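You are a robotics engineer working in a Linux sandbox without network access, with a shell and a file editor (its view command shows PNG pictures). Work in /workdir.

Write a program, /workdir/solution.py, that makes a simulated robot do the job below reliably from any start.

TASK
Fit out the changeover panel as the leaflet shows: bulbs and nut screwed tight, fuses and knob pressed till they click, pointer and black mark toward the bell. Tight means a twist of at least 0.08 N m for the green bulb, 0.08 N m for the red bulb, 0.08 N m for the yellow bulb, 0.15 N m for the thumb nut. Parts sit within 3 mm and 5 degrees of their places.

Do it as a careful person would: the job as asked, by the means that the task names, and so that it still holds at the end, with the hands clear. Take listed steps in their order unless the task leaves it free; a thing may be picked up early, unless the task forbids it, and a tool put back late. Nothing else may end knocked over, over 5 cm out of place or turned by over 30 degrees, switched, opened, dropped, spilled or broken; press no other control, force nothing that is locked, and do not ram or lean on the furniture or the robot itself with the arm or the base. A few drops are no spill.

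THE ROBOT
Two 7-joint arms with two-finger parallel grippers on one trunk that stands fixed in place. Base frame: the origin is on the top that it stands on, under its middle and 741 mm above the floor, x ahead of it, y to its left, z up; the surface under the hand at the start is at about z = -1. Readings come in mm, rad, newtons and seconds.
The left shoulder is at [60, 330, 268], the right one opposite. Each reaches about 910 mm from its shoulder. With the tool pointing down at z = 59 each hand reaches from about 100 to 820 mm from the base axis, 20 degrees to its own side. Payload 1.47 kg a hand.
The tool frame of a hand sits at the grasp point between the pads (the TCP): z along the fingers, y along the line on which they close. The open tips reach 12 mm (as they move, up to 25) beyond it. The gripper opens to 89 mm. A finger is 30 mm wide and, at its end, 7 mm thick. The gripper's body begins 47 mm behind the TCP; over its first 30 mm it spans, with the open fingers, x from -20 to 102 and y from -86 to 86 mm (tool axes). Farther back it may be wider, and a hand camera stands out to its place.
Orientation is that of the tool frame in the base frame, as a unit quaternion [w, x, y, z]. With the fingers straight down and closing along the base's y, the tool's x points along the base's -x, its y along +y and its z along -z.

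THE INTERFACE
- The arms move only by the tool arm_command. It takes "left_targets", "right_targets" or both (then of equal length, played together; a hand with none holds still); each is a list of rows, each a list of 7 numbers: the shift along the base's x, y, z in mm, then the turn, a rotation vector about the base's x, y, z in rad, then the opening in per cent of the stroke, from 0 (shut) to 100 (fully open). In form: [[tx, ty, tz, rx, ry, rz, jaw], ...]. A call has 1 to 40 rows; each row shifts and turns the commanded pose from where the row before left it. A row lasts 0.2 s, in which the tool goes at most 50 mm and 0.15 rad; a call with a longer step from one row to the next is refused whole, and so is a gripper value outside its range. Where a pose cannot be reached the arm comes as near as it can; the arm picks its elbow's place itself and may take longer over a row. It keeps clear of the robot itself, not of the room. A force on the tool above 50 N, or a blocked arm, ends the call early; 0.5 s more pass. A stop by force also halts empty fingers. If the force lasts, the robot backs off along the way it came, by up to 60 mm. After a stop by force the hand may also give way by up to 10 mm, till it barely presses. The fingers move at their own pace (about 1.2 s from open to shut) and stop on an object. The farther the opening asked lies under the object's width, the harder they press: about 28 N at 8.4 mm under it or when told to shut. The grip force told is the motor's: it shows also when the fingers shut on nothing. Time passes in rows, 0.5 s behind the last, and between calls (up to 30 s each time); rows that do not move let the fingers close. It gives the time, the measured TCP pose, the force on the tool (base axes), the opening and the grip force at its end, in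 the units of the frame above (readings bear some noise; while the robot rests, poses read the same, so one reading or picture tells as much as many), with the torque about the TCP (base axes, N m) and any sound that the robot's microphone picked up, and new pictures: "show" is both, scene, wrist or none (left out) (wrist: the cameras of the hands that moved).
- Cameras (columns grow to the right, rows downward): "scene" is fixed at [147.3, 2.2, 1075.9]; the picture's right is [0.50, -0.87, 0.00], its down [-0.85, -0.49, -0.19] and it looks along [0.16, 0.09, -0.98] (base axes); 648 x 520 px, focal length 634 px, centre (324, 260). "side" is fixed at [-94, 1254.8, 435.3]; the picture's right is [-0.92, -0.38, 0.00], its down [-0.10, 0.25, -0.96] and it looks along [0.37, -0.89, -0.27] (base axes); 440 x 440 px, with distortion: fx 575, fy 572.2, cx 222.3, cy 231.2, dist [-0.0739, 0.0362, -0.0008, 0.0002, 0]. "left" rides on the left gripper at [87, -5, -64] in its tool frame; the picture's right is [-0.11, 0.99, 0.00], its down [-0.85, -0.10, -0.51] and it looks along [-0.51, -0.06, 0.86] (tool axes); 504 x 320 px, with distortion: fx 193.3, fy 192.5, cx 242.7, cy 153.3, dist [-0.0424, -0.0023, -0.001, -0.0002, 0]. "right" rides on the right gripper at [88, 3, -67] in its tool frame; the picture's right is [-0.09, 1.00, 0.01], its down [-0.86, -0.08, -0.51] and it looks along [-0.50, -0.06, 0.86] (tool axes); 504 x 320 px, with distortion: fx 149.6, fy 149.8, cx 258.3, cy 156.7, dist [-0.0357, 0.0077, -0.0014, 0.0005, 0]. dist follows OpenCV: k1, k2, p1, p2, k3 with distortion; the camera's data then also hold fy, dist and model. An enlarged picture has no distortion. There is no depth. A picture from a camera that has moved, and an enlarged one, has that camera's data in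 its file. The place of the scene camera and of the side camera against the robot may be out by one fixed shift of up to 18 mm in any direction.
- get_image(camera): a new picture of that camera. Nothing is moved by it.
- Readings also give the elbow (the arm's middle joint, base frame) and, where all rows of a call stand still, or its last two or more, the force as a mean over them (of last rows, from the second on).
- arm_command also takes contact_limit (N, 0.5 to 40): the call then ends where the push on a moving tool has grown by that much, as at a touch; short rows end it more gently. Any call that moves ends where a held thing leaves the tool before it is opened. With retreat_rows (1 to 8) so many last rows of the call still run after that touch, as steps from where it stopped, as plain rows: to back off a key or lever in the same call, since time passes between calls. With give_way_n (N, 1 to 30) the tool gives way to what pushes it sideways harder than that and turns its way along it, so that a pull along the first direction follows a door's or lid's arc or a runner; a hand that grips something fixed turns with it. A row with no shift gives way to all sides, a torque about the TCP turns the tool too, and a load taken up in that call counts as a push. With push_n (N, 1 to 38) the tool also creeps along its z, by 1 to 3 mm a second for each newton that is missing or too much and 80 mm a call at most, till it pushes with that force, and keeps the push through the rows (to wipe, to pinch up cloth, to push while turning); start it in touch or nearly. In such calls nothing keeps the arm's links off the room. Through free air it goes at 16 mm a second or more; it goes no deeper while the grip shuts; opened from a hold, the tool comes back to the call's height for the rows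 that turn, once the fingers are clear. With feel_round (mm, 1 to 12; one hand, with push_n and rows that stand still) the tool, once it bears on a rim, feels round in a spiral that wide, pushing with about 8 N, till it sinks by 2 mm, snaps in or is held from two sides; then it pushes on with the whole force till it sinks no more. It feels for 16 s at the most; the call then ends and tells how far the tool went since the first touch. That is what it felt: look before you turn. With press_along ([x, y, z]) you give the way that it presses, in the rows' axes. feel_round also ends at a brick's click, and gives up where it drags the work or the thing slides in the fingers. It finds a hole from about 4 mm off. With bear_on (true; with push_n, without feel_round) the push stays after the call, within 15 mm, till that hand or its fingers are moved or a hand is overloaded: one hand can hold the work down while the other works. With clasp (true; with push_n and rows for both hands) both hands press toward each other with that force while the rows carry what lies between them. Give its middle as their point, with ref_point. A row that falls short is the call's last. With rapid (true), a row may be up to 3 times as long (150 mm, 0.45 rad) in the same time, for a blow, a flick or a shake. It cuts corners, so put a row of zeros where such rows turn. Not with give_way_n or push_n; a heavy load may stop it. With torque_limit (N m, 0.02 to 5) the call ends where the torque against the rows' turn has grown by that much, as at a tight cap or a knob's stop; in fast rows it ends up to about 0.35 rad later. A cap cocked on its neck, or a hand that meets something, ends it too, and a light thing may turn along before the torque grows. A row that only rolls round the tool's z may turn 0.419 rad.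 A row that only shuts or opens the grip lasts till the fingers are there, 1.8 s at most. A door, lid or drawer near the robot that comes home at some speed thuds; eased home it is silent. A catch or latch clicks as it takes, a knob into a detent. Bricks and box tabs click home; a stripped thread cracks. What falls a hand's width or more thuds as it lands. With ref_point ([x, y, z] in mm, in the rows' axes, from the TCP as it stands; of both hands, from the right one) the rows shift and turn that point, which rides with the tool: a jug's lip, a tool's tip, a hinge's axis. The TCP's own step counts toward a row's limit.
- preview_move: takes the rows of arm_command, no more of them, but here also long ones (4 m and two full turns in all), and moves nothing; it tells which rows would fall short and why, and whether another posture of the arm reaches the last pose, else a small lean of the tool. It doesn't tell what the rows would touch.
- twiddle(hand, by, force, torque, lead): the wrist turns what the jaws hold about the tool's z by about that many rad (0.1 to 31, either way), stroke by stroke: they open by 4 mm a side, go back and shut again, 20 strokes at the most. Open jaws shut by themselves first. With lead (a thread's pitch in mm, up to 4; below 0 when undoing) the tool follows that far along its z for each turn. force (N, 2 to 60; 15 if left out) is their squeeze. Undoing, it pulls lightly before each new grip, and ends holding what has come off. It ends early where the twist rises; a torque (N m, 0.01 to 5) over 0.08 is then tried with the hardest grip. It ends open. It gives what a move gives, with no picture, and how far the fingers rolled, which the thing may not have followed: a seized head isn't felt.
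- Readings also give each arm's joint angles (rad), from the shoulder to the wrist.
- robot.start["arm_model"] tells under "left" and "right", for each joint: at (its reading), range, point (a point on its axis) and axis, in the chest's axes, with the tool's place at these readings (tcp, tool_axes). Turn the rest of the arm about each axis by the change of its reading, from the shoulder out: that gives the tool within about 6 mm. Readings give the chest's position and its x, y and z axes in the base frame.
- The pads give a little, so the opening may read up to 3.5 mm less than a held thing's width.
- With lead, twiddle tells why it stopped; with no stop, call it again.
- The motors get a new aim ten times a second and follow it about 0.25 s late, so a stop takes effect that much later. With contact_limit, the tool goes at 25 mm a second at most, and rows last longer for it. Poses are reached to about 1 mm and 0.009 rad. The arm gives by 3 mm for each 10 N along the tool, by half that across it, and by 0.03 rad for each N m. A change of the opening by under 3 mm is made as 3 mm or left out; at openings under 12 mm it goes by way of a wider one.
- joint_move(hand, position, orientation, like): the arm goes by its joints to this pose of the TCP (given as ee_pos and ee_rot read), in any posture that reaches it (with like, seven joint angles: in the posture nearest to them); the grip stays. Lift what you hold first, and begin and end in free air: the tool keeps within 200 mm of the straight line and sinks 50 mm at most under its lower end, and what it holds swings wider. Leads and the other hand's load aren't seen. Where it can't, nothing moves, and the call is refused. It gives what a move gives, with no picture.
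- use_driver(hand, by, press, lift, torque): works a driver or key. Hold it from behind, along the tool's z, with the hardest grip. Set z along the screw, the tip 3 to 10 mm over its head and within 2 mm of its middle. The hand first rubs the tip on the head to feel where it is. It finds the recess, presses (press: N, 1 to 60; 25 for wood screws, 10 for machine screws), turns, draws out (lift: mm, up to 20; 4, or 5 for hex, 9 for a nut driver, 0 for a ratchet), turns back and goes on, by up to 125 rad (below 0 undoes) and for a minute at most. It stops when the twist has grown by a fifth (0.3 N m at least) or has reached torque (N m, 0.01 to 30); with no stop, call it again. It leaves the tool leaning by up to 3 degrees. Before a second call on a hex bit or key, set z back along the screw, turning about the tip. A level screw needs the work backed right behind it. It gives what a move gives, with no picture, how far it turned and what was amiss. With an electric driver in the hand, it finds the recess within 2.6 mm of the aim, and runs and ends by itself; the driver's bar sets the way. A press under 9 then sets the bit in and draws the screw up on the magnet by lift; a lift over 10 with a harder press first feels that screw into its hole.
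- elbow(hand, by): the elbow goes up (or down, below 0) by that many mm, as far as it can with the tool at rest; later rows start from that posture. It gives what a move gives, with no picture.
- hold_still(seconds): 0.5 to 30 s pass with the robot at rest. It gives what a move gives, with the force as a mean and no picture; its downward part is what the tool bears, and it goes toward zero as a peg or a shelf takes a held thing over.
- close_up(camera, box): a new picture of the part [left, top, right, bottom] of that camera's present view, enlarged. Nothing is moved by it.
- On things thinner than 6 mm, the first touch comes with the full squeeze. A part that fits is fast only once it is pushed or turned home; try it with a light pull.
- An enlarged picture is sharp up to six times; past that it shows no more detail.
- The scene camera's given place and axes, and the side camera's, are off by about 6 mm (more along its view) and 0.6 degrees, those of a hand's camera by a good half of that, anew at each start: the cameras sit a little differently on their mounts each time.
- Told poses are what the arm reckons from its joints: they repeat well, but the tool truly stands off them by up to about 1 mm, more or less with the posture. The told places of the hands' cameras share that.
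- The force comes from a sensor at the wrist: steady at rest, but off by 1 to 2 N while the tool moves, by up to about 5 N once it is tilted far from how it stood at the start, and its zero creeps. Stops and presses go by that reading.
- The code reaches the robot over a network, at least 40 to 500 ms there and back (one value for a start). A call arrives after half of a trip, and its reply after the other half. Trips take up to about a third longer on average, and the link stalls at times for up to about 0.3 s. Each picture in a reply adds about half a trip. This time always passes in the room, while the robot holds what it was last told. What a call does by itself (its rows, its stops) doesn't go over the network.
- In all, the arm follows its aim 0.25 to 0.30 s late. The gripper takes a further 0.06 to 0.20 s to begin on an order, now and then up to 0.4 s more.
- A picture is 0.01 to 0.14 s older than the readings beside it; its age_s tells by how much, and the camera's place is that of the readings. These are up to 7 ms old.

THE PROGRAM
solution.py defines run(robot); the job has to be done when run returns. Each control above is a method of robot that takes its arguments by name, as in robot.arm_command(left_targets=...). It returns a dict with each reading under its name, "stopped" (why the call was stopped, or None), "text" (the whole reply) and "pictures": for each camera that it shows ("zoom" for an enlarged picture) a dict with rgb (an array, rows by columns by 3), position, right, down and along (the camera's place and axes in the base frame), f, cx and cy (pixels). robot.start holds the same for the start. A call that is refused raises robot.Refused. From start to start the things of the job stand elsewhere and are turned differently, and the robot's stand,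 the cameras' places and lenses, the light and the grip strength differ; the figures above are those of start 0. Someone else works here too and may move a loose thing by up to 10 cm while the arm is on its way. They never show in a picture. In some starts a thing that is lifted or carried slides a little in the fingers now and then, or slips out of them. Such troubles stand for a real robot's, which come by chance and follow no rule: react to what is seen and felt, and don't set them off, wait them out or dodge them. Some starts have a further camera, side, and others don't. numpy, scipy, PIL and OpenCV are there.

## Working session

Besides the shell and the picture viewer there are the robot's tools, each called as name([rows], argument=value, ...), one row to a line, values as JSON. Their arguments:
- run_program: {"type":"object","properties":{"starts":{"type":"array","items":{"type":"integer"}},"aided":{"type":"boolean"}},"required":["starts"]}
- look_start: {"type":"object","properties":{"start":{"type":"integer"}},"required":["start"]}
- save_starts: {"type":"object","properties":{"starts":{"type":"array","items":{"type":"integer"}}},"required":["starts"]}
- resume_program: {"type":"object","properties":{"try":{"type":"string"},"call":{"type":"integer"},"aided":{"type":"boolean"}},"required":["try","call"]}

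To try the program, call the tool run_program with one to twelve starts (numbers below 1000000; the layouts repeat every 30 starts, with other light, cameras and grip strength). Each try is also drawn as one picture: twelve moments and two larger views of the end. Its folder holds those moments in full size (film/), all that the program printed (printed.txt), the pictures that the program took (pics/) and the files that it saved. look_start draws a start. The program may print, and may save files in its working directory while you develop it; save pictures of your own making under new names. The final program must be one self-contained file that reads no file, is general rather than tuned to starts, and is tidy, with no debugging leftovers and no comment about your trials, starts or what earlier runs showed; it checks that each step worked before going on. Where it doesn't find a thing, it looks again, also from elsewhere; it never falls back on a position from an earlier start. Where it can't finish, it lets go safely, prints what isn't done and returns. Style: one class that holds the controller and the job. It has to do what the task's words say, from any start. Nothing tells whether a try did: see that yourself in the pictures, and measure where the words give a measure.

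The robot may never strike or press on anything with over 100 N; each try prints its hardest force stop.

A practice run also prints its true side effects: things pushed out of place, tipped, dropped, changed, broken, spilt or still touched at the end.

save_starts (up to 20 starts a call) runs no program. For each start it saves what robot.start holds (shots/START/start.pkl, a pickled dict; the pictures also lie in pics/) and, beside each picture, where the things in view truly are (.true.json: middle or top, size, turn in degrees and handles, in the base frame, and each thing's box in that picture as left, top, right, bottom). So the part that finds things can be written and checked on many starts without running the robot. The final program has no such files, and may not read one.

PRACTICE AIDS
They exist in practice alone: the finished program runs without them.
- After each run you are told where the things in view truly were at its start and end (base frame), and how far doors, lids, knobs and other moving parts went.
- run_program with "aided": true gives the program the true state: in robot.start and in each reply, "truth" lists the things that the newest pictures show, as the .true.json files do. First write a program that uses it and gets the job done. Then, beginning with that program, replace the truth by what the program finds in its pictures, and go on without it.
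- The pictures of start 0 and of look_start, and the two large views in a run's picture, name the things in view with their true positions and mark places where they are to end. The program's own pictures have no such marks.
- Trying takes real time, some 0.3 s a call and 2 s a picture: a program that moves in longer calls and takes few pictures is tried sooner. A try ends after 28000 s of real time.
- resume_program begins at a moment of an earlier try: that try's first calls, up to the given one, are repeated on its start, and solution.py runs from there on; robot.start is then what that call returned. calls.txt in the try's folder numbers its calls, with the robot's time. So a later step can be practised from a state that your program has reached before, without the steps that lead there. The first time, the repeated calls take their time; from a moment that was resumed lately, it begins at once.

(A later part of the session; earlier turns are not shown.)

```bash
cd /workdir && cat src/h_work.py; cat dev/dbg.py dev/main.py dev/lib.py dev/ed.py
```

```text
    # ------------------------------------------------------------ carrying

    def view_of(self, camera, kind, pose):
        return self.look(camera, apply(pose, SHAPES[kind].points), 12)

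    def refit(self, part, views):
        """Refines the pose of a loose part; raises where it does not lie about as it was thought to."""
        model, slips = SHAPES[part.kind], [0 * Z] + ([] if views[1:] else list(lathe((9, 0), sides=6)))
        pose, _ = max((fit_pose(model, shift(*slip) @ part.pose, views, [3, 3, 0.7, 0.008, 0.008, 0.05], FINE)
                       for slip in slips), key=lambda fit: fit[1] - 0.004 * norm((fit[0] - part.pose)[:3, 3]))
        _, match = fit_pose(model, pose, views[-1:], [1, 1, 1, 0, 0, 0], FINE[2:])
        askew, better = fit_pose(model, pose, views[-1:], [3, 3, 2, 0.2, 0.2, 0.1], (3, 3, *FINE[1:]))
        LOG("refit", part.kind, match, step_to(part.pose, pose) * [1, 1, 1, 57, 57, 57], better, skew(part.kind, askew, pose))
        DRAW("refit", views[-1], (part.kind, pose))
        is_askew = better > match + 0.1 and skew(part.kind, askew, pose) > 6
        if match < 0.45 or is_askew or is_mistaken(part, pose, views[-1]):
            self.forget(part)
            raise RuntimeError("it does not lie as it was thought to")
        part.pose = pose

    def pick(self, part, hand, hold):
        self.set_jaws(hand, hold.opening)
        self.hover(hand, part.pose @ hold.pose)
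        views = [self.view_of(hand, part.kind, part.pose)]
        self.refit(part, views)
        self.glide(hand, above(part.pose @ hold.pose, 40))
        if not self.glide(hand, part.pose @ hold.pose, contact_limit=5):
            raise RuntimeError("the fingers met something on their way down")
        self.refit(part, [*views, self.view_of(hand, part.kind, part.pose)])
        self.glide(hand, part.pose @ hold.pose)
        self.set_jaws(hand, hold.width - 9)
        LOG("gripped", self.width(hand), hold.width, self.state[hand + "_finger_force"], self.force(hand))
        if not -3.5 < self.width(hand) - hold.width < 1.5:
            raise RuntimeError("the fingers did not shut on it squarely")
        # The pads centre the part and square it up, so only its play along them is left.
        play = step_to(np.eye(4), inverse(part.pose @ hold.pose) @ self.tool(hand)) * [1, 0, 1, 0, 1, 0]
        part.in_hand = inverse(hold.pose @ nudged(np.eye(4), play))
        part.taken_at, part.width = self.tool(hand), self.width(hand)
        self.held[hand] = part
        self.lift(hand, HOVER)
        self.check_hold(hand)

    def is_holding(self, hand):
        """Whether a part is still between the fingers; one that has left them is forgotten."""
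        part = self.held[hand]
        if part is not None and self.width(hand) < part.width - 5:
            part.pose, self.held[hand] = self.tool(hand), None
            self.forget(part)
        return self.held[hand] is not None

    def check_hold(self, hand):
        """Looks how the part sits in the fingers now; along the line of sight only a clear slide shows."""
        if not self.is_holding(hand):
            raise RuntimeError("it slipped out of the fingers")
        part, tool = self.held[hand], self.tool(hand)
        model, believed = SHAPES[part.kind], tool @ part.in_hand
        sight = tool @ turn(Y, heading((middle_of(part.kind, part.in_hand) - self.mounts[hand][:3, 3])[[2, 0]]))
        view = self.view_of(hand, part.kind, believed)

        def slide(pose):
            moved = (middle_of(part.kind, pose) - middle_of(part.kind, believed)) @ sight[:3, :3]
            return np.hypot(norm(moved / [1.2, 9, 3.6]), skew(part.kind, pose, believed) / 4)

        pose, match = fit_pose(model, believed, [view], [0.5, 0.3, 0, 0.004, 0.01, 0.004], (1.5, 1, 0.7, 0.5), sight)
        LOG("hold", part.kind, match, step_to(part.in_hand, inverse(tool) @ pose) * [1, 1, 1, 57, 57, 57], self.width(hand))
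        if match < 0.8:
            starts = [tool @ shift(x, 0, z) @ turn(Y, tilt) @ part.in_hand
                      for x in (-4, 0, 4) for z in (-4, 0, 4, 8) for tilt in (-10, 0, 10)]
            slid = max((fit_pose(model, start, [view], [3, 0.3, 3, 0.01, 0.15, 0.01], FINE, tool) for start in starts),
                       key=lambda fit: fit[1] - 0.015 * slide(fit[0]))
            LOG("slid?", slid[1], slide(slid[0]), step_to(part.in_hand, inverse(tool) @ slid[0]) * [1, 1, 1, 57, 57, 57], tool[2, :3])
            if slid[1] > match + 0.05 and (slide(slid[0]) > 1 or match < 0.55):
                pose, match = slid
                LOG("SLID", part.kind, match, step_to(part.in_hand, inverse(tool) @ pose) * [1, 1, 1, 57, 57, 57], self.width(hand))
        DRAW("hold", view, (part.kind, pose))
        if match < 0.45:
            raise RuntimeError("it has slid too far in the fingers")
        part.pose, part.in_hand = pose, inverse(tool) @ pose

    def let_go(self, hand):
        """Opens the fingers a little and lifts the hand clear."""
        if self.is_holding(hand):
            part, self.held[hand] = self.held[hand], None
            part.pose = self.tool(hand) @ part.in_hand
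        self.set_jaws(hand, self.width(hand) + 9)
        self.lift(hand, HOVER)

    def set_down(self, hand, tool):
        """Lowers the held part till it rests, with the tool at about the given pose, and lets it go."""
        self.glide(hand, above(tool, 30), contact_limit=5)
        self.glide(hand, above(tool, -8), 5, contact_limit=3)
        self.let_go(hand)

    # ------------------------------------------------------------ fitting

    def sight_panel(self, hand, place):
        """Refines the panel's pose from a look around one of its places; it has moved far only if that is clear."""
        panel, home = self.fixtures["panel"], place.poses[0][:3, 3]
        view = self.screened(self.look(hand, apply(panel, home), 80), "panel")
        near = fit_pose(SHAPES["panel"], panel, [view], [1, 1, 0.5, 0.002, 0.002, 0.006], (2, *FINE[2:]))
        far = fit_pose(SHAPES["panel"], panel, [view], [3, 3, 0.5, 0.002, 0.002, 0.02], (6, *FINE))
        pose, match = far if far[1] > near[1] + 0.08 else near
        LOG("panel", match, apply(pose, home) - apply(panel, home), step_to(panel, pose)[3:] * 57, near[1], far[1])
        DRAW("panel", view, ("panel", pose))
        if match < 0.55:
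            raise RuntimeError("the panel no longer lies where it did")
        self.move_panel(shift(*apply(pose, home)[:2], self.table) @ turn(Z, heading(pose[:, 0])) @ shift(*-home[:2], 0))

    def insert(self, hand, place, rough_goal):
        """Lowers the held part into its place till it rests there, and lets it go."""
        part = self.held[hand]
        self.glide(hand, raised(rough_goal @ inverse(part.in_hand), place.rim + 14))
        for feel in (0, 2, 4):
            self.check_hold(hand)
            self.sight_panel(hand, place)
            goal = self.home_of(place, rough_goal)
            self.glide(hand, raised(goal @ inverse(part.in_hand), place.rim + 3))
            unloaded = self.force(hand)
            self.sounds = part.sounds = []
            for options in [{}, {"feel_round": feel}][:1 + bool(feel)]:
                self.push(hand, place.push, unloaded, 6 + int(place.rim / 2), **options)
                height = (self.tool(hand) @ part.in_hand - goal)[2, 3]
                LOG("sunk", place.name, step_to(np.eye(4), inverse(goal) @ self.tool(hand) @ part.in_hand) * [1, 1, 1, 57, 57, 57])
                if height < place.rest + min(4, (place.rim - place.rest) / 2) and self.has_followed(hand):
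                    part.seat = place
                    if place.clicks:
                        self.click_home(hand, part, unloaded)
                    self.push(hand, 2, unloaded, 4)
                    self.let_go(hand)
                    return
            self.lift(hand, place.rim + 12 - height, 10)
        raise RuntimeError("it does not go into its place")

    def has_followed(self, hand):
        """Whether the held part has gone down with the hand, and not slid or swung aside in the fingers."""
        if not self.is_holding(hand):
            return False
        part = self.held[hand]
        pose = self.tool(hand) @ part.in_hand
        view = self.screened(self.view_of(hand, part.kind, pose), part)
        found, match = fit_pose(SHAPES[part.kind], pose, [view], [1.5, 1.5, 1, 0.04, 0.04, 0.04], FINE[1:])
        LOG("followed", part.kind, match, step_to(pose, found) * [1, 1, 1, 57, 57, 57], skew(part.kind, pose, found))
        DRAW("followed", view, (part.kind, found))
        return match > 0.4

    def home_of(self, place, pose):
        """Of the poses in which a part fits a place, the one that is turned least from the given one."""
        return min(self.fixtures["panel"] @ place.poses, key=lambda home: norm(step_to(home, pose)[3:]))

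    def click_home(self, hand, part, unloaded):
        """Bears down a little harder each time till the part clicks, then eases off."""
        for force in range(14, part.seat.clicks + 2 * min(self.setbacks, 2) + 1, 2):
            if has_clicked(part):
                break
            self.push(hand, force, unloaded, 5)
        for force in (*range(force - 8, 4, -6), 4):
            self.push(hand, force, unloaded, 3)
        part.is_fast = has_clicked(part)

    def come_over(self, place, height):
        """Brings a hand over a place, upright; gives it and its pose with the TCP height above the place."""
        poses = np.array([self.fixtures["panel"] @ place.poses[0] @ shift(0, 0, height) @ turn(Z, yaw) @ DOWN
                          for yaw in (ANY_WAY if place.lead else range(0, 360, 90))])
        crowding = self.body_cost(poses, STROKE / 2, self.obstacles())
        choices = []
        for hand in HANDS:
            postures, costs = self.postures(hand, poses, STROKE, HOVER)
            costs += crowding + 0.15 * norm(postures - self.joints(hand)) + 0.5 * bool(place.lead) * np.abs(postures[:, 6])
            choices.append(SimpleNamespace(cost=costs.min(), hand=hand, pose=poses[costs.argmin()]))
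        best = min(choices, key=cost_of)
        self.set_jaws(best.hand, 60)
        self.hover(best.hand, best.pose)
        on_panel = inverse(self.fixtures["panel"]) @ best.pose
        self.sight_panel(best.hand, place)
        return best.hand, self.fixtures["panel"] @ on_panel

    def inspect(self, hand, part, height):
        """Looks whether a part sits squarely in its place, height mm above home; raises if not."""
        goal = raised(self.home_of(part.seat, part.pose), height)
        view = self.screened(self.view_of(hand, part.kind, goal), part)
        part.pose, match = fit_pose(SHAPES[part.kind], goal, [view], [0.7, 0.7, 1.5, 0.02, 0.02, 0.1], FINE, goal)
        LOG("inspect", part.seat.name, match, step_to(np.eye(4), inverse(goal) @ part.pose) * [1, 1, 1, 57, 57, 57])
        DRAW("inspect", view, (part.kind, part.pose))
        is_off = norm((part.pose - goal)[:3, 3]) > 3 + height or skew(part.kind, part.pose, goal) > 5 + height
        if match < 0.45 or is_off or is_mistaken(part, part.pose, view):
            if not part.is_fast:
                self.forget(part)
            raise RuntimeError("it does not sit squarely in its place")

    def press(self, hand, part, home):
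        """Presses a part that rests in its place with shut fingers till it clicks."""
        self.set_jaws(hand, 0)
        self.glide(hand, raised(home, part.seat.rim + 5))
        unloaded = self.force(hand)
        self.push(hand, 6, unloaded, 12)
        LOG("touch", (self.tool(hand) - home)[2, 3])
        self.click_home(hand, part, unloaded)
        LOG("pressed", (self.tool(hand) - home)[2, 3])
        self.glide(hand, raised(home, HOVER))
        self.set_jaws(hand, 60)

    def screw(self, hand, part, home):
        """Takes a part that rests in its place from above and turns it till it is tight."""
        place = part.seat
        self.set_jaws(hand, GRIPS[part.kind][0].width + 14)
        self.glide(hand, raised(home, 45))
        if not self.glide(hand, raised(home, place.rest), contact_limit=5):
            raise RuntimeError("the fingers met something on their way down")
        for _ in range(4):
            self.record(hand, self.robot.twiddle(hand=hand, by=31, torque=place.torque, lead=place.lead), None)
            if self.state["stopped"]:
                break
        part.is_fast = "rose to the torque" in self.state["stopped"]
        LOG("screwed", (self.tool(hand) - home)[2, 3])
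        self.lift(hand, HOVER)

    def fasten(self, part, hand=None):
        """Screws or presses home a part that rests in its place, and looks whether it sits there well."""
        place, way = part.seat, GRIPS[part.kind][0]
        is_due = (place.lead or place.clicks) and not part.is_fast
        if is_due or hand is None:
            hand, home = self.come_over(place, way.face[:, 2].min() + tip_reach(way.width) if place.lead
                                        else SHAPES[part.kind].points[:, 2].max() + tip_reach(0))
        if is_due:
            self.inspect(hand, part, place.rest)
            (self.screw if place.lead else self.press)(hand, part, home)
            if not part.is_fast:
                raise RuntimeError("it did not come tight" if place.lead else "it did not click home")
        self.inspect(hand, part, 0.0)

    # ------------------------------------------------------------ the job

    def attempt(self, place):
        """Finds the part for a place, carries it there and fastens it."""
        if self.setbacks:
            self.survey()
        for _ in range(8):
            self.seek(place)
            if self.seated(place):
                return self.fasten(*self.seated(place))
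            carry = self.plan(place)
            part, hand = carry.part, carry.hand
            LOG("PLAN", place.name, hand, carry.is_last, carry.cost, carry.hold.width, carry.hold.opening, degrees_between((part.pose @ carry.hold.pose)[:3, 2], -Z), part.pose[:3, 3], tilt_of(part.pose), carry.goal[:3, 3], tilt_of(carry.goal))
            if self.setbacks and not part.is_examined:
                self.examine_anew(place, part)
                continue
            self.pick(part, hand, carry.hold)
            self.hover(hand, carry.goal @ carry.hold.pose)
            if carry.is_last:
                self.insert(hand, place, carry.goal)
                return self.fasten(part, hand)
            self.check_hold(hand)
            self.set_down(hand, carry.goal @ inverse(part.in_hand))
            part.pose = carry.goal
            if degrees_between(part.pose[2, :3], stances(part.kind)[0][2, :3]) > 5:
                self.examine_anew(place, part)
        raise RuntimeError("it does not come to lie handily")

    def examine_anew(self, place, part):
        self.forget(part)
        self.examine(place, self.last_seen)

    def recover(self):
        """Puts down what a hand still holds, where it was taken if it can, and lifts the hands off the work."""
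        for hand in HANDS:
            if self.is_holding(hand):
                self.lift(hand, 40)
                with contextlib.suppress(RuntimeError, self.robot.Refused):
                    self.hover(hand, self.held[hand].taken_at)
            if self.is_holding(hand):
                lowest = apply(self.aims[hand], self.load_balls(hand)[:, :3])[:, 2].min()
                self.set_down(hand, raised(self.aims[hand], self.table - lowest))
            elif self.hand_room(self.tool(hand)[None], self.width(hand), self.obstacles()) < 30:
                self.let_go(hand)

    def persist(self, name, step, *arguments):
        """Takes a step, and after each setback lets go and takes it again; says whether it worked."""
        self.last_seen, self.leads, self.failed_at = None, [], []
        for self.setbacks in range(TRIES):
            try:
                SAVE(self)
                if self.setbacks:
                    self.recover()
                step(*arguments)
                return True
            except (RuntimeError, ValueError, self.robot.Refused) as setback:
                print(f"{name}: {setback}")
                self.failed_at += self.bound_for
                LOG("SETBACK", name, setback, traceback.format_exc() if isinstance(setback, ValueError) else "")
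        return False

    def prepare(self):
        """Finds the panel, learns how the cameras sit, and takes stock of the table."""
        self.park()
        view = self.overview("scene")
        self.find_leaflet(view)
        seen = self.find_panel(view)
        self.fixtures["panel"] = self.seek_panel() if seen is None else seen
        self.calibrate()
        if seen is not None:
            self.mounts["scene"] = view.pose = self.fixtures["panel"] @ inverse(seen) @ view.pose
        self.find_leaflet(view)
        self.find_clutter(view)
        self.survey(view)

    def review(self):
        """With the hands clear, looks over the finished panel, and closely at any part that is in doubt."""
        self.park()
        view = self.view_of("scene", "panel", self.fixtures["panel"])
        for part in (part for place in SEATS for part in self.seated(place)):
            part.is_fast = True
            _, match = fit_pose(SHAPES[part.kind], self.home_of(part.seat, part.pose), [self.screened(view, part)],
                                [1.5, 1.5, 0, 0, 0, 0], FINE[1:])
            LOG("review", part.seat.name, match)
            if match < 0.5:
                self.fasten(part)

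    def withdraw(self):
        self.recover()
        self.park()

    def work(self):
        """Takes the job's steps in order till one fails, ends with the hands clear and tells what is left."""
        steps = [("finding the panel", self.prepare), *((place.name, self.attempt, place) for place in SEATS),
                 ("the final check", self.review)]
        while steps and self.persist(*steps[0]):
            del steps[0]
        self.persist("clearing the hands", self.withdraw)
        print("Not done: " + ", ".join(step[0] for step in steps) if steps else "The panel is fitted out.")


def run(robot):
    Fitter(robot).work()

import pickle,time,traceback
from PIL import Image
np.set_printoptions(precision=2,suppress=True,linewidth=220)
_LOG=open('log.txt','w'); _F=[None]
def LOG(*a):
    t=_F[0].state['time'] if _F[0] else 0
    print(f'[{t:.0f} c{_N[0]}]',*[f'{x:.2f}' if isinstance(x,(float,np.floating)) else x for x in a],file=_LOG,flush=True)
_N=[0]; KEEP=True
def extra(r): return [re.sub(r': the force on the tool changed by as much as was asked; the commanded pose now lies on the row.s line, as far along as the tool got','',l) for l in r['text'].split('\n') if not l.startswith(('left_','right_','chest','time')) and 'joints allow' not in l and 'stops so far' not in l]
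class Spy:
    def __init__(s,r): s._r=r; s.start=r.start; s.Refused=r.Refused
    def __getattr__(s,n):
        fn=getattr(s._r,n)
        def call(**k):
            if time.time()-_T0>CAP_REAL or (_F[0] and _F[0].state['time']>CAP_SIM): raise Cap()
            _N[0]+=1
            try: r=fn(**k)
            except s.Refused as e: _N[0]-=1; LOG('REFUSED',n,str(e)[:300]); raise
            if n not in('close_up','get_image','preview_move'):
                h=k.get('hand') or ('left' if 'left_targets' in k else 'right')
                o={a:b for a,b in k.items() if a not in('hand','left_targets','right_targets','position','orientation','like','press_along')}
                if extra(r) or o: LOG('   >',n,h,o,r[h+'_ee_pos'],'F',r[h+'_force'],'T',r[h+'_ft_torque'],'w',r[h+'_grip_width'],r[h+'_finger_force'],extra(r))
            return r
        return call
def tpose(t):
    k={'porcelain fuse':'fuse','switch cover':'cover','bell gong':'gong','pointer knob':'knob','thumb nut':'nut','changeover panel':'panel'}.get(t['name'],'bulb' if t['name'].endswith('bulb') else t['name'])
    return k,np.array(t['centre'])
def DRAW(name,view,*things):
    im=cv2.resize(view.rgb.astype(np.uint8),None,fx=1.5,fy=1.5,interpolation=cv2.INTER_CUBIC)
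    for kind,pose in things:
        for p in outline(SHAPES[kind],inverse(view.pose)@pose,view,5).pixels: cv2.circle(im,tuple(int(round(16*(1.5*a+.25))) for a in p),10,(255,0,255),-1,cv2.LINE_AA,4)
    Image.fromarray(im).save(f'v{_N[0]:04d}_{name}.jpg',quality=85)
    if KEEP: pickle.dump((view.rgb.astype(np.uint8),view.pose,view.f,view.centre,view.screens,things),open(f'w{_N[0]:04d}_{name}.pkl','wb'))
def SAVE(f):
    pickle.dump({k:v for k,v in vars(f).items() if k not in('robot','state','prepare','attempt','backdrop','travel')},open(f'st{_N[0]}.pkl','wb')); LOG('SAVED',_N[0])
def LOAD(robot,fn):
    f=Fitter.__new__(Fitter); vars(f).update(pickle.load(open(fn,'rb'))); f.robot=Spy(robot); f.state=robot.start; _F[0]=f; _N[0]=int(re.findall(r'st(\d+)\.pkl',fn)[0]); return f
import threading,os
CAP_REAL,CAP_SIM,DROP=3000,2400,0
_T0=time.time()
def _kill(): LOG('WATCHDOG'); os._exit(0)
_W=threading.Timer(CAP_REAL+120,_kill); _W.daemon=True; _W.start()
class Cap(BaseException): pass
def dropper(f,prob):
    rng=np.random.default_rng(int(f.lenses['scene']['rgb'].sum())); done=set(); travel=f.travel; fit=f.attempt; cur=[None]
    def fit2(pl): cur[0]=id(pl); return fit(pl)
    def travel2(h,goal):
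        if f.held[h] is not None and cur[0] not in done:
            done.add(cur[0])
            if rng.random()<prob:
                R=f.route(h,goal); k=rng.integers(len(R))
                for q in R[:k]: f.swing(h,f.joints(h),q)
                a=f.joints(h); f.swing(h,a,a+rng.uniform(.1,.95)*(R[k]-a))
                d=(tool_poses(f.arms[h],R[k])[0]-f.tool(h))[:3,3]; d=d/norm(d)*min(20,norm(d)/3); d[2]=max(d[2],0)
                f.jaws[h]=STROKE; LOG('DROP',f.held[h].kind,f.tool(h)[:3,3]); f.rows(h,[np.r_[d,0,0,0]]*3+[np.zeros(6)]*4); f.set_jaws(h,0); f.lift(h,10)
                raise RuntimeError('test drop')
        return travel(h,goal)
    f.travel=travel2; f.attempt=fit2
def run(robot):
    t0=time.time(); c0=time.process_time()
    try:
        if robot.start['time']>1:
            fn=open('/workdir/dev/resume.txt').read().strip(); f=LOAD(robot,fn)
            for p in f.parts:
                if p.seat: p.seat=[s for s in SEATS if np.allclose(s.poses[0],p.seat.poses[0])][0]
            import glob
            rgb,pose,ff,c,sc,th=pickle.load(open(sorted(glob.glob(os.path.dirname(fn)+'/w*survey.pkl'))[0],'rb')); f.backdrop=make_view(dict(rgb=rgb,f=ff,cx=c[0]+.5,cy=c[1]+.5),pose); f.backdrop.things=list(th)
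            DRAW('survey',f.backdrop,*th)
            f.prepare=lambda:None; fit=f.attempt; done=[id(p.seat) for p in f.parts]; f.attempt=lambda pl:id(pl) in done or fit(pl)
        else: f=Fitter(Spy(robot)); _F[0]=f
        if DROP: dropper(f,DROP)
        f.work()
    except (Exception,Cap): LOG(traceback.format_exc()); print('CRASH',traceback.format_exc().strip().split('\n')[-1])
    LOG('END real',time.time()-t0,'cpu',time.process_time()-c0,os.getcwd())
import traceback,glob,pickle,json,time,sys
from PIL import Image
_src=''.join(open(_f).read() for _f in sorted(glob.glob('/workdir/src/*.py'))); open('/tmp/all.py','w').write(_src); exec(compile(_src,'/tmp/all.py','exec'))
np.set_printoptions(precision=2,suppress=True,linewidth=200)
def shot(s): return pickle.load(open(f'/workdir/shots/{s}/start.pkl','rb'))
def truth(s):
    T={}
    for f in glob.glob(f'/workdir/shots/{s}/pics/*.true.json'):
        for t in json.load(open(f))['things']: T[(t['name'],tuple(t['centre']))]=t
    return list(T.values())
def dots(im,px,col=(255,0,255),k=1,r=12):
    for p in px: cv2.circle(im,tuple(int(round(16*(k*a+(k-1)/2))) for a in p),r,col,-1,cv2.LINE_AA,4)
    return im
def montage(ims,cols,out):
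    ims=list(ims); ims=[cv2.resize(i,ims[0].shape[1::-1]) for i in ims]
    while len(ims)%cols: ims.append(np.zeros_like(ims[0]))
    Image.fromarray(np.vstack([np.hstack(ims[i:i+cols]) for i in range(0,len(ims),cols)])).save(out)
def LOG(*a): print(*a)
KN={'porcelain fuse':'fuse','switch cover':'cover','bell gong':'gong','pointer knob':'knob','thumb nut':'nut','green bulb':'bulb','red bulb':'bulb','yellow bulb':'bulb','bulb block':'bulb block','grooved block':'grooved block'}
def world(s):
    "an offline Fitter that knows the truth of start s"
    f=Fitter(SimpleNamespace(start=shot(s))); T=truth(s)
    tp=[t for t in T if 'panel' in t['name']][0]; f.table=tz=tp['foot_top_z'][0]
    f.fixtures['panel']=shift(*tp['centre'][:2],tz)@turn(Z,tp['yaw'])
    for t in T:
        at=shift(*t['centre'][:2],tz); k=KN.get(t['name'])
        if 'leaf' in t['name']: f.fixtures['leaflet']=at@turn(Z,t['yaw'])@shift(0,-20,0)
        if 'glass' in t['name']: f.fixtures['tea glass']=at
        if k:
            p=at@lying(k,turn(Y,-t['tilt']),[t['yaw']+180])[0] if k in('fuse','bulb') else at@turn(Z,t['yaw'])
            f.parts.append(new_part(k,t['name'].split()[0] if k=='bulb' else None,p,1))
    f.backdrop=SimpleNamespace(things=[(p.kind,p.pose) for p in f.parts]); f.fixtures.setdefault('tin',f.fixtures['leaflet']@shift(490,50,0)); f.fixtures.setdefault('tea glass',f.fixtures['leaflet']@shift(-490,50,0))
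    return f
def wview(fn):
    rgb,pose,f,c,sc,th=pickle.load(open(fn,'rb')); v=make_view(dict(rgb=rgb,f=f,cx=c[0]+.5,cy=c[1]+.5),pose); v.screens=sc; v.own_screens=min(5,len(sc)); return v,th
def drawn(v,*things,k=1.5):
    im=cv2.resize(v.rgb.astype(np.uint8),None,fx=k,fy=k,interpolation=cv2.INTER_CUBIC)
    for kind,pose in things: dots(im,outline(SHAPES[kind] if isinstance(kind,str) else kind,inverse(v.pose)@pose,v,5).pixels,k=k,r=10)
    return im
def DRAW(*a): pass
def saved(run,n):
    s=int(run.split('start')[1]); f=Fitter(SimpleNamespace(start=shot(s if glob.glob(f"/workdir/shots/{s}") else s%20 if s%30>19 else s%30))); vars(f).update(pickle.load(open(f'/workdir/runs/{run}/st{n}.pkl','rb')))
    f.backdrop=SimpleNamespace(things=wview(sorted(glob.glob(f'/workdir/runs/{run}/w*survey.pkl'))[0])[1])
    f.state=dict(f.state); f.state['right_joint angles']=f.state['left_joint angles']=PARKED
    for p in f.parts:
        if p.seat: p.seat=[s for s in SEATS if np.allclose(s.poses[0],p.seat.poses[0])][0]
    return f
def scatter(x,y,c=None,title='',size=(480,360)):
    W,H=size; im=np.full((H,W,3),255,np.uint8); x=np.asarray(x,float); y=np.asarray(y,float)
    def sc(v,a,b,V): return a+(b-a)*(v-V.min())/(np.ptp(V)+1e-9)
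    for V,ax in ((x,0),(y,1)):
        st=10**np.floor(np.log10(np.ptp(V)/2.5+1e-9)); st*=[1,2,5][int(np.searchsorted([8,16],np.ptp(V)/st))]
        for t in np.arange(np.ceil(V.min()/st)*st,V.max(),st):
            p=int(sc(t,40,W-10,V) if ax==0 else sc(t,H-20,20,V))
            cv2.line(im,*(((p,20),(p,H-20)) if ax==0 else ((40,p),(W-10,p))),(220,220,220)); cv2.putText(im,f'{t:g}',(p-10,H-5) if ax==0 else (2,p+4),0,.4,(0,0,0))
    col=np.zeros((len(x),3)) if c is None else cv2.applyColorMap(sc(np.asarray(c,float),0,255,np.asarray(c,float)).astype(np.uint8)[:,None],cv2.COLORMAP_JET)[:,0,::-1]
    for a,b,k in zip(sc(x,40,W-10,x),sc(y,H-20,20,y),col): cv2.circle(im,(int(a),int(b)),3,tuple(map(int,k)),-1)
    cv2.putText(im,title,(45,14),0,.45,(0,0,0)); return im
def sub(fn,old,new,n=1):
    p='/workdir/'+('' if '/' in fn else 'src/')+fn; s=open(p).read()
    assert s.count(old)>=1,(fn,old[:60]); assert n==0 or s.count(old)==n,(fn,'count',s.count(old),old[:60])
    open(p,'w').write(s.replace(old,new))
def redef(fn,name,new):
    "replace a function or method (up to the next blank line followed by a line of <= its indentation)"
    import re
    p='/workdir/'+('' if '/' in fn else 'src/')+fn; L=open(p).read().split('\n')
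    i=[k for k,l in enumerate(L) if re.match(r'(    )?def '+name+r'\(',l)]; assert len(i)==1,(name,i); i=i[0]
    ind=len(L[i])-len(L[i].lstrip()); j=i+1
    while j<len(L) and (not L[j].strip() or len(L[j])-len(L[j].lstrip())>ind): j+=1
    if new:
        while not L[j-1].strip(): j-=1
    L[i:j]=new.strip('\n').split('\n') if new else []
    open(p,'w').write('\n'.join(L))
```

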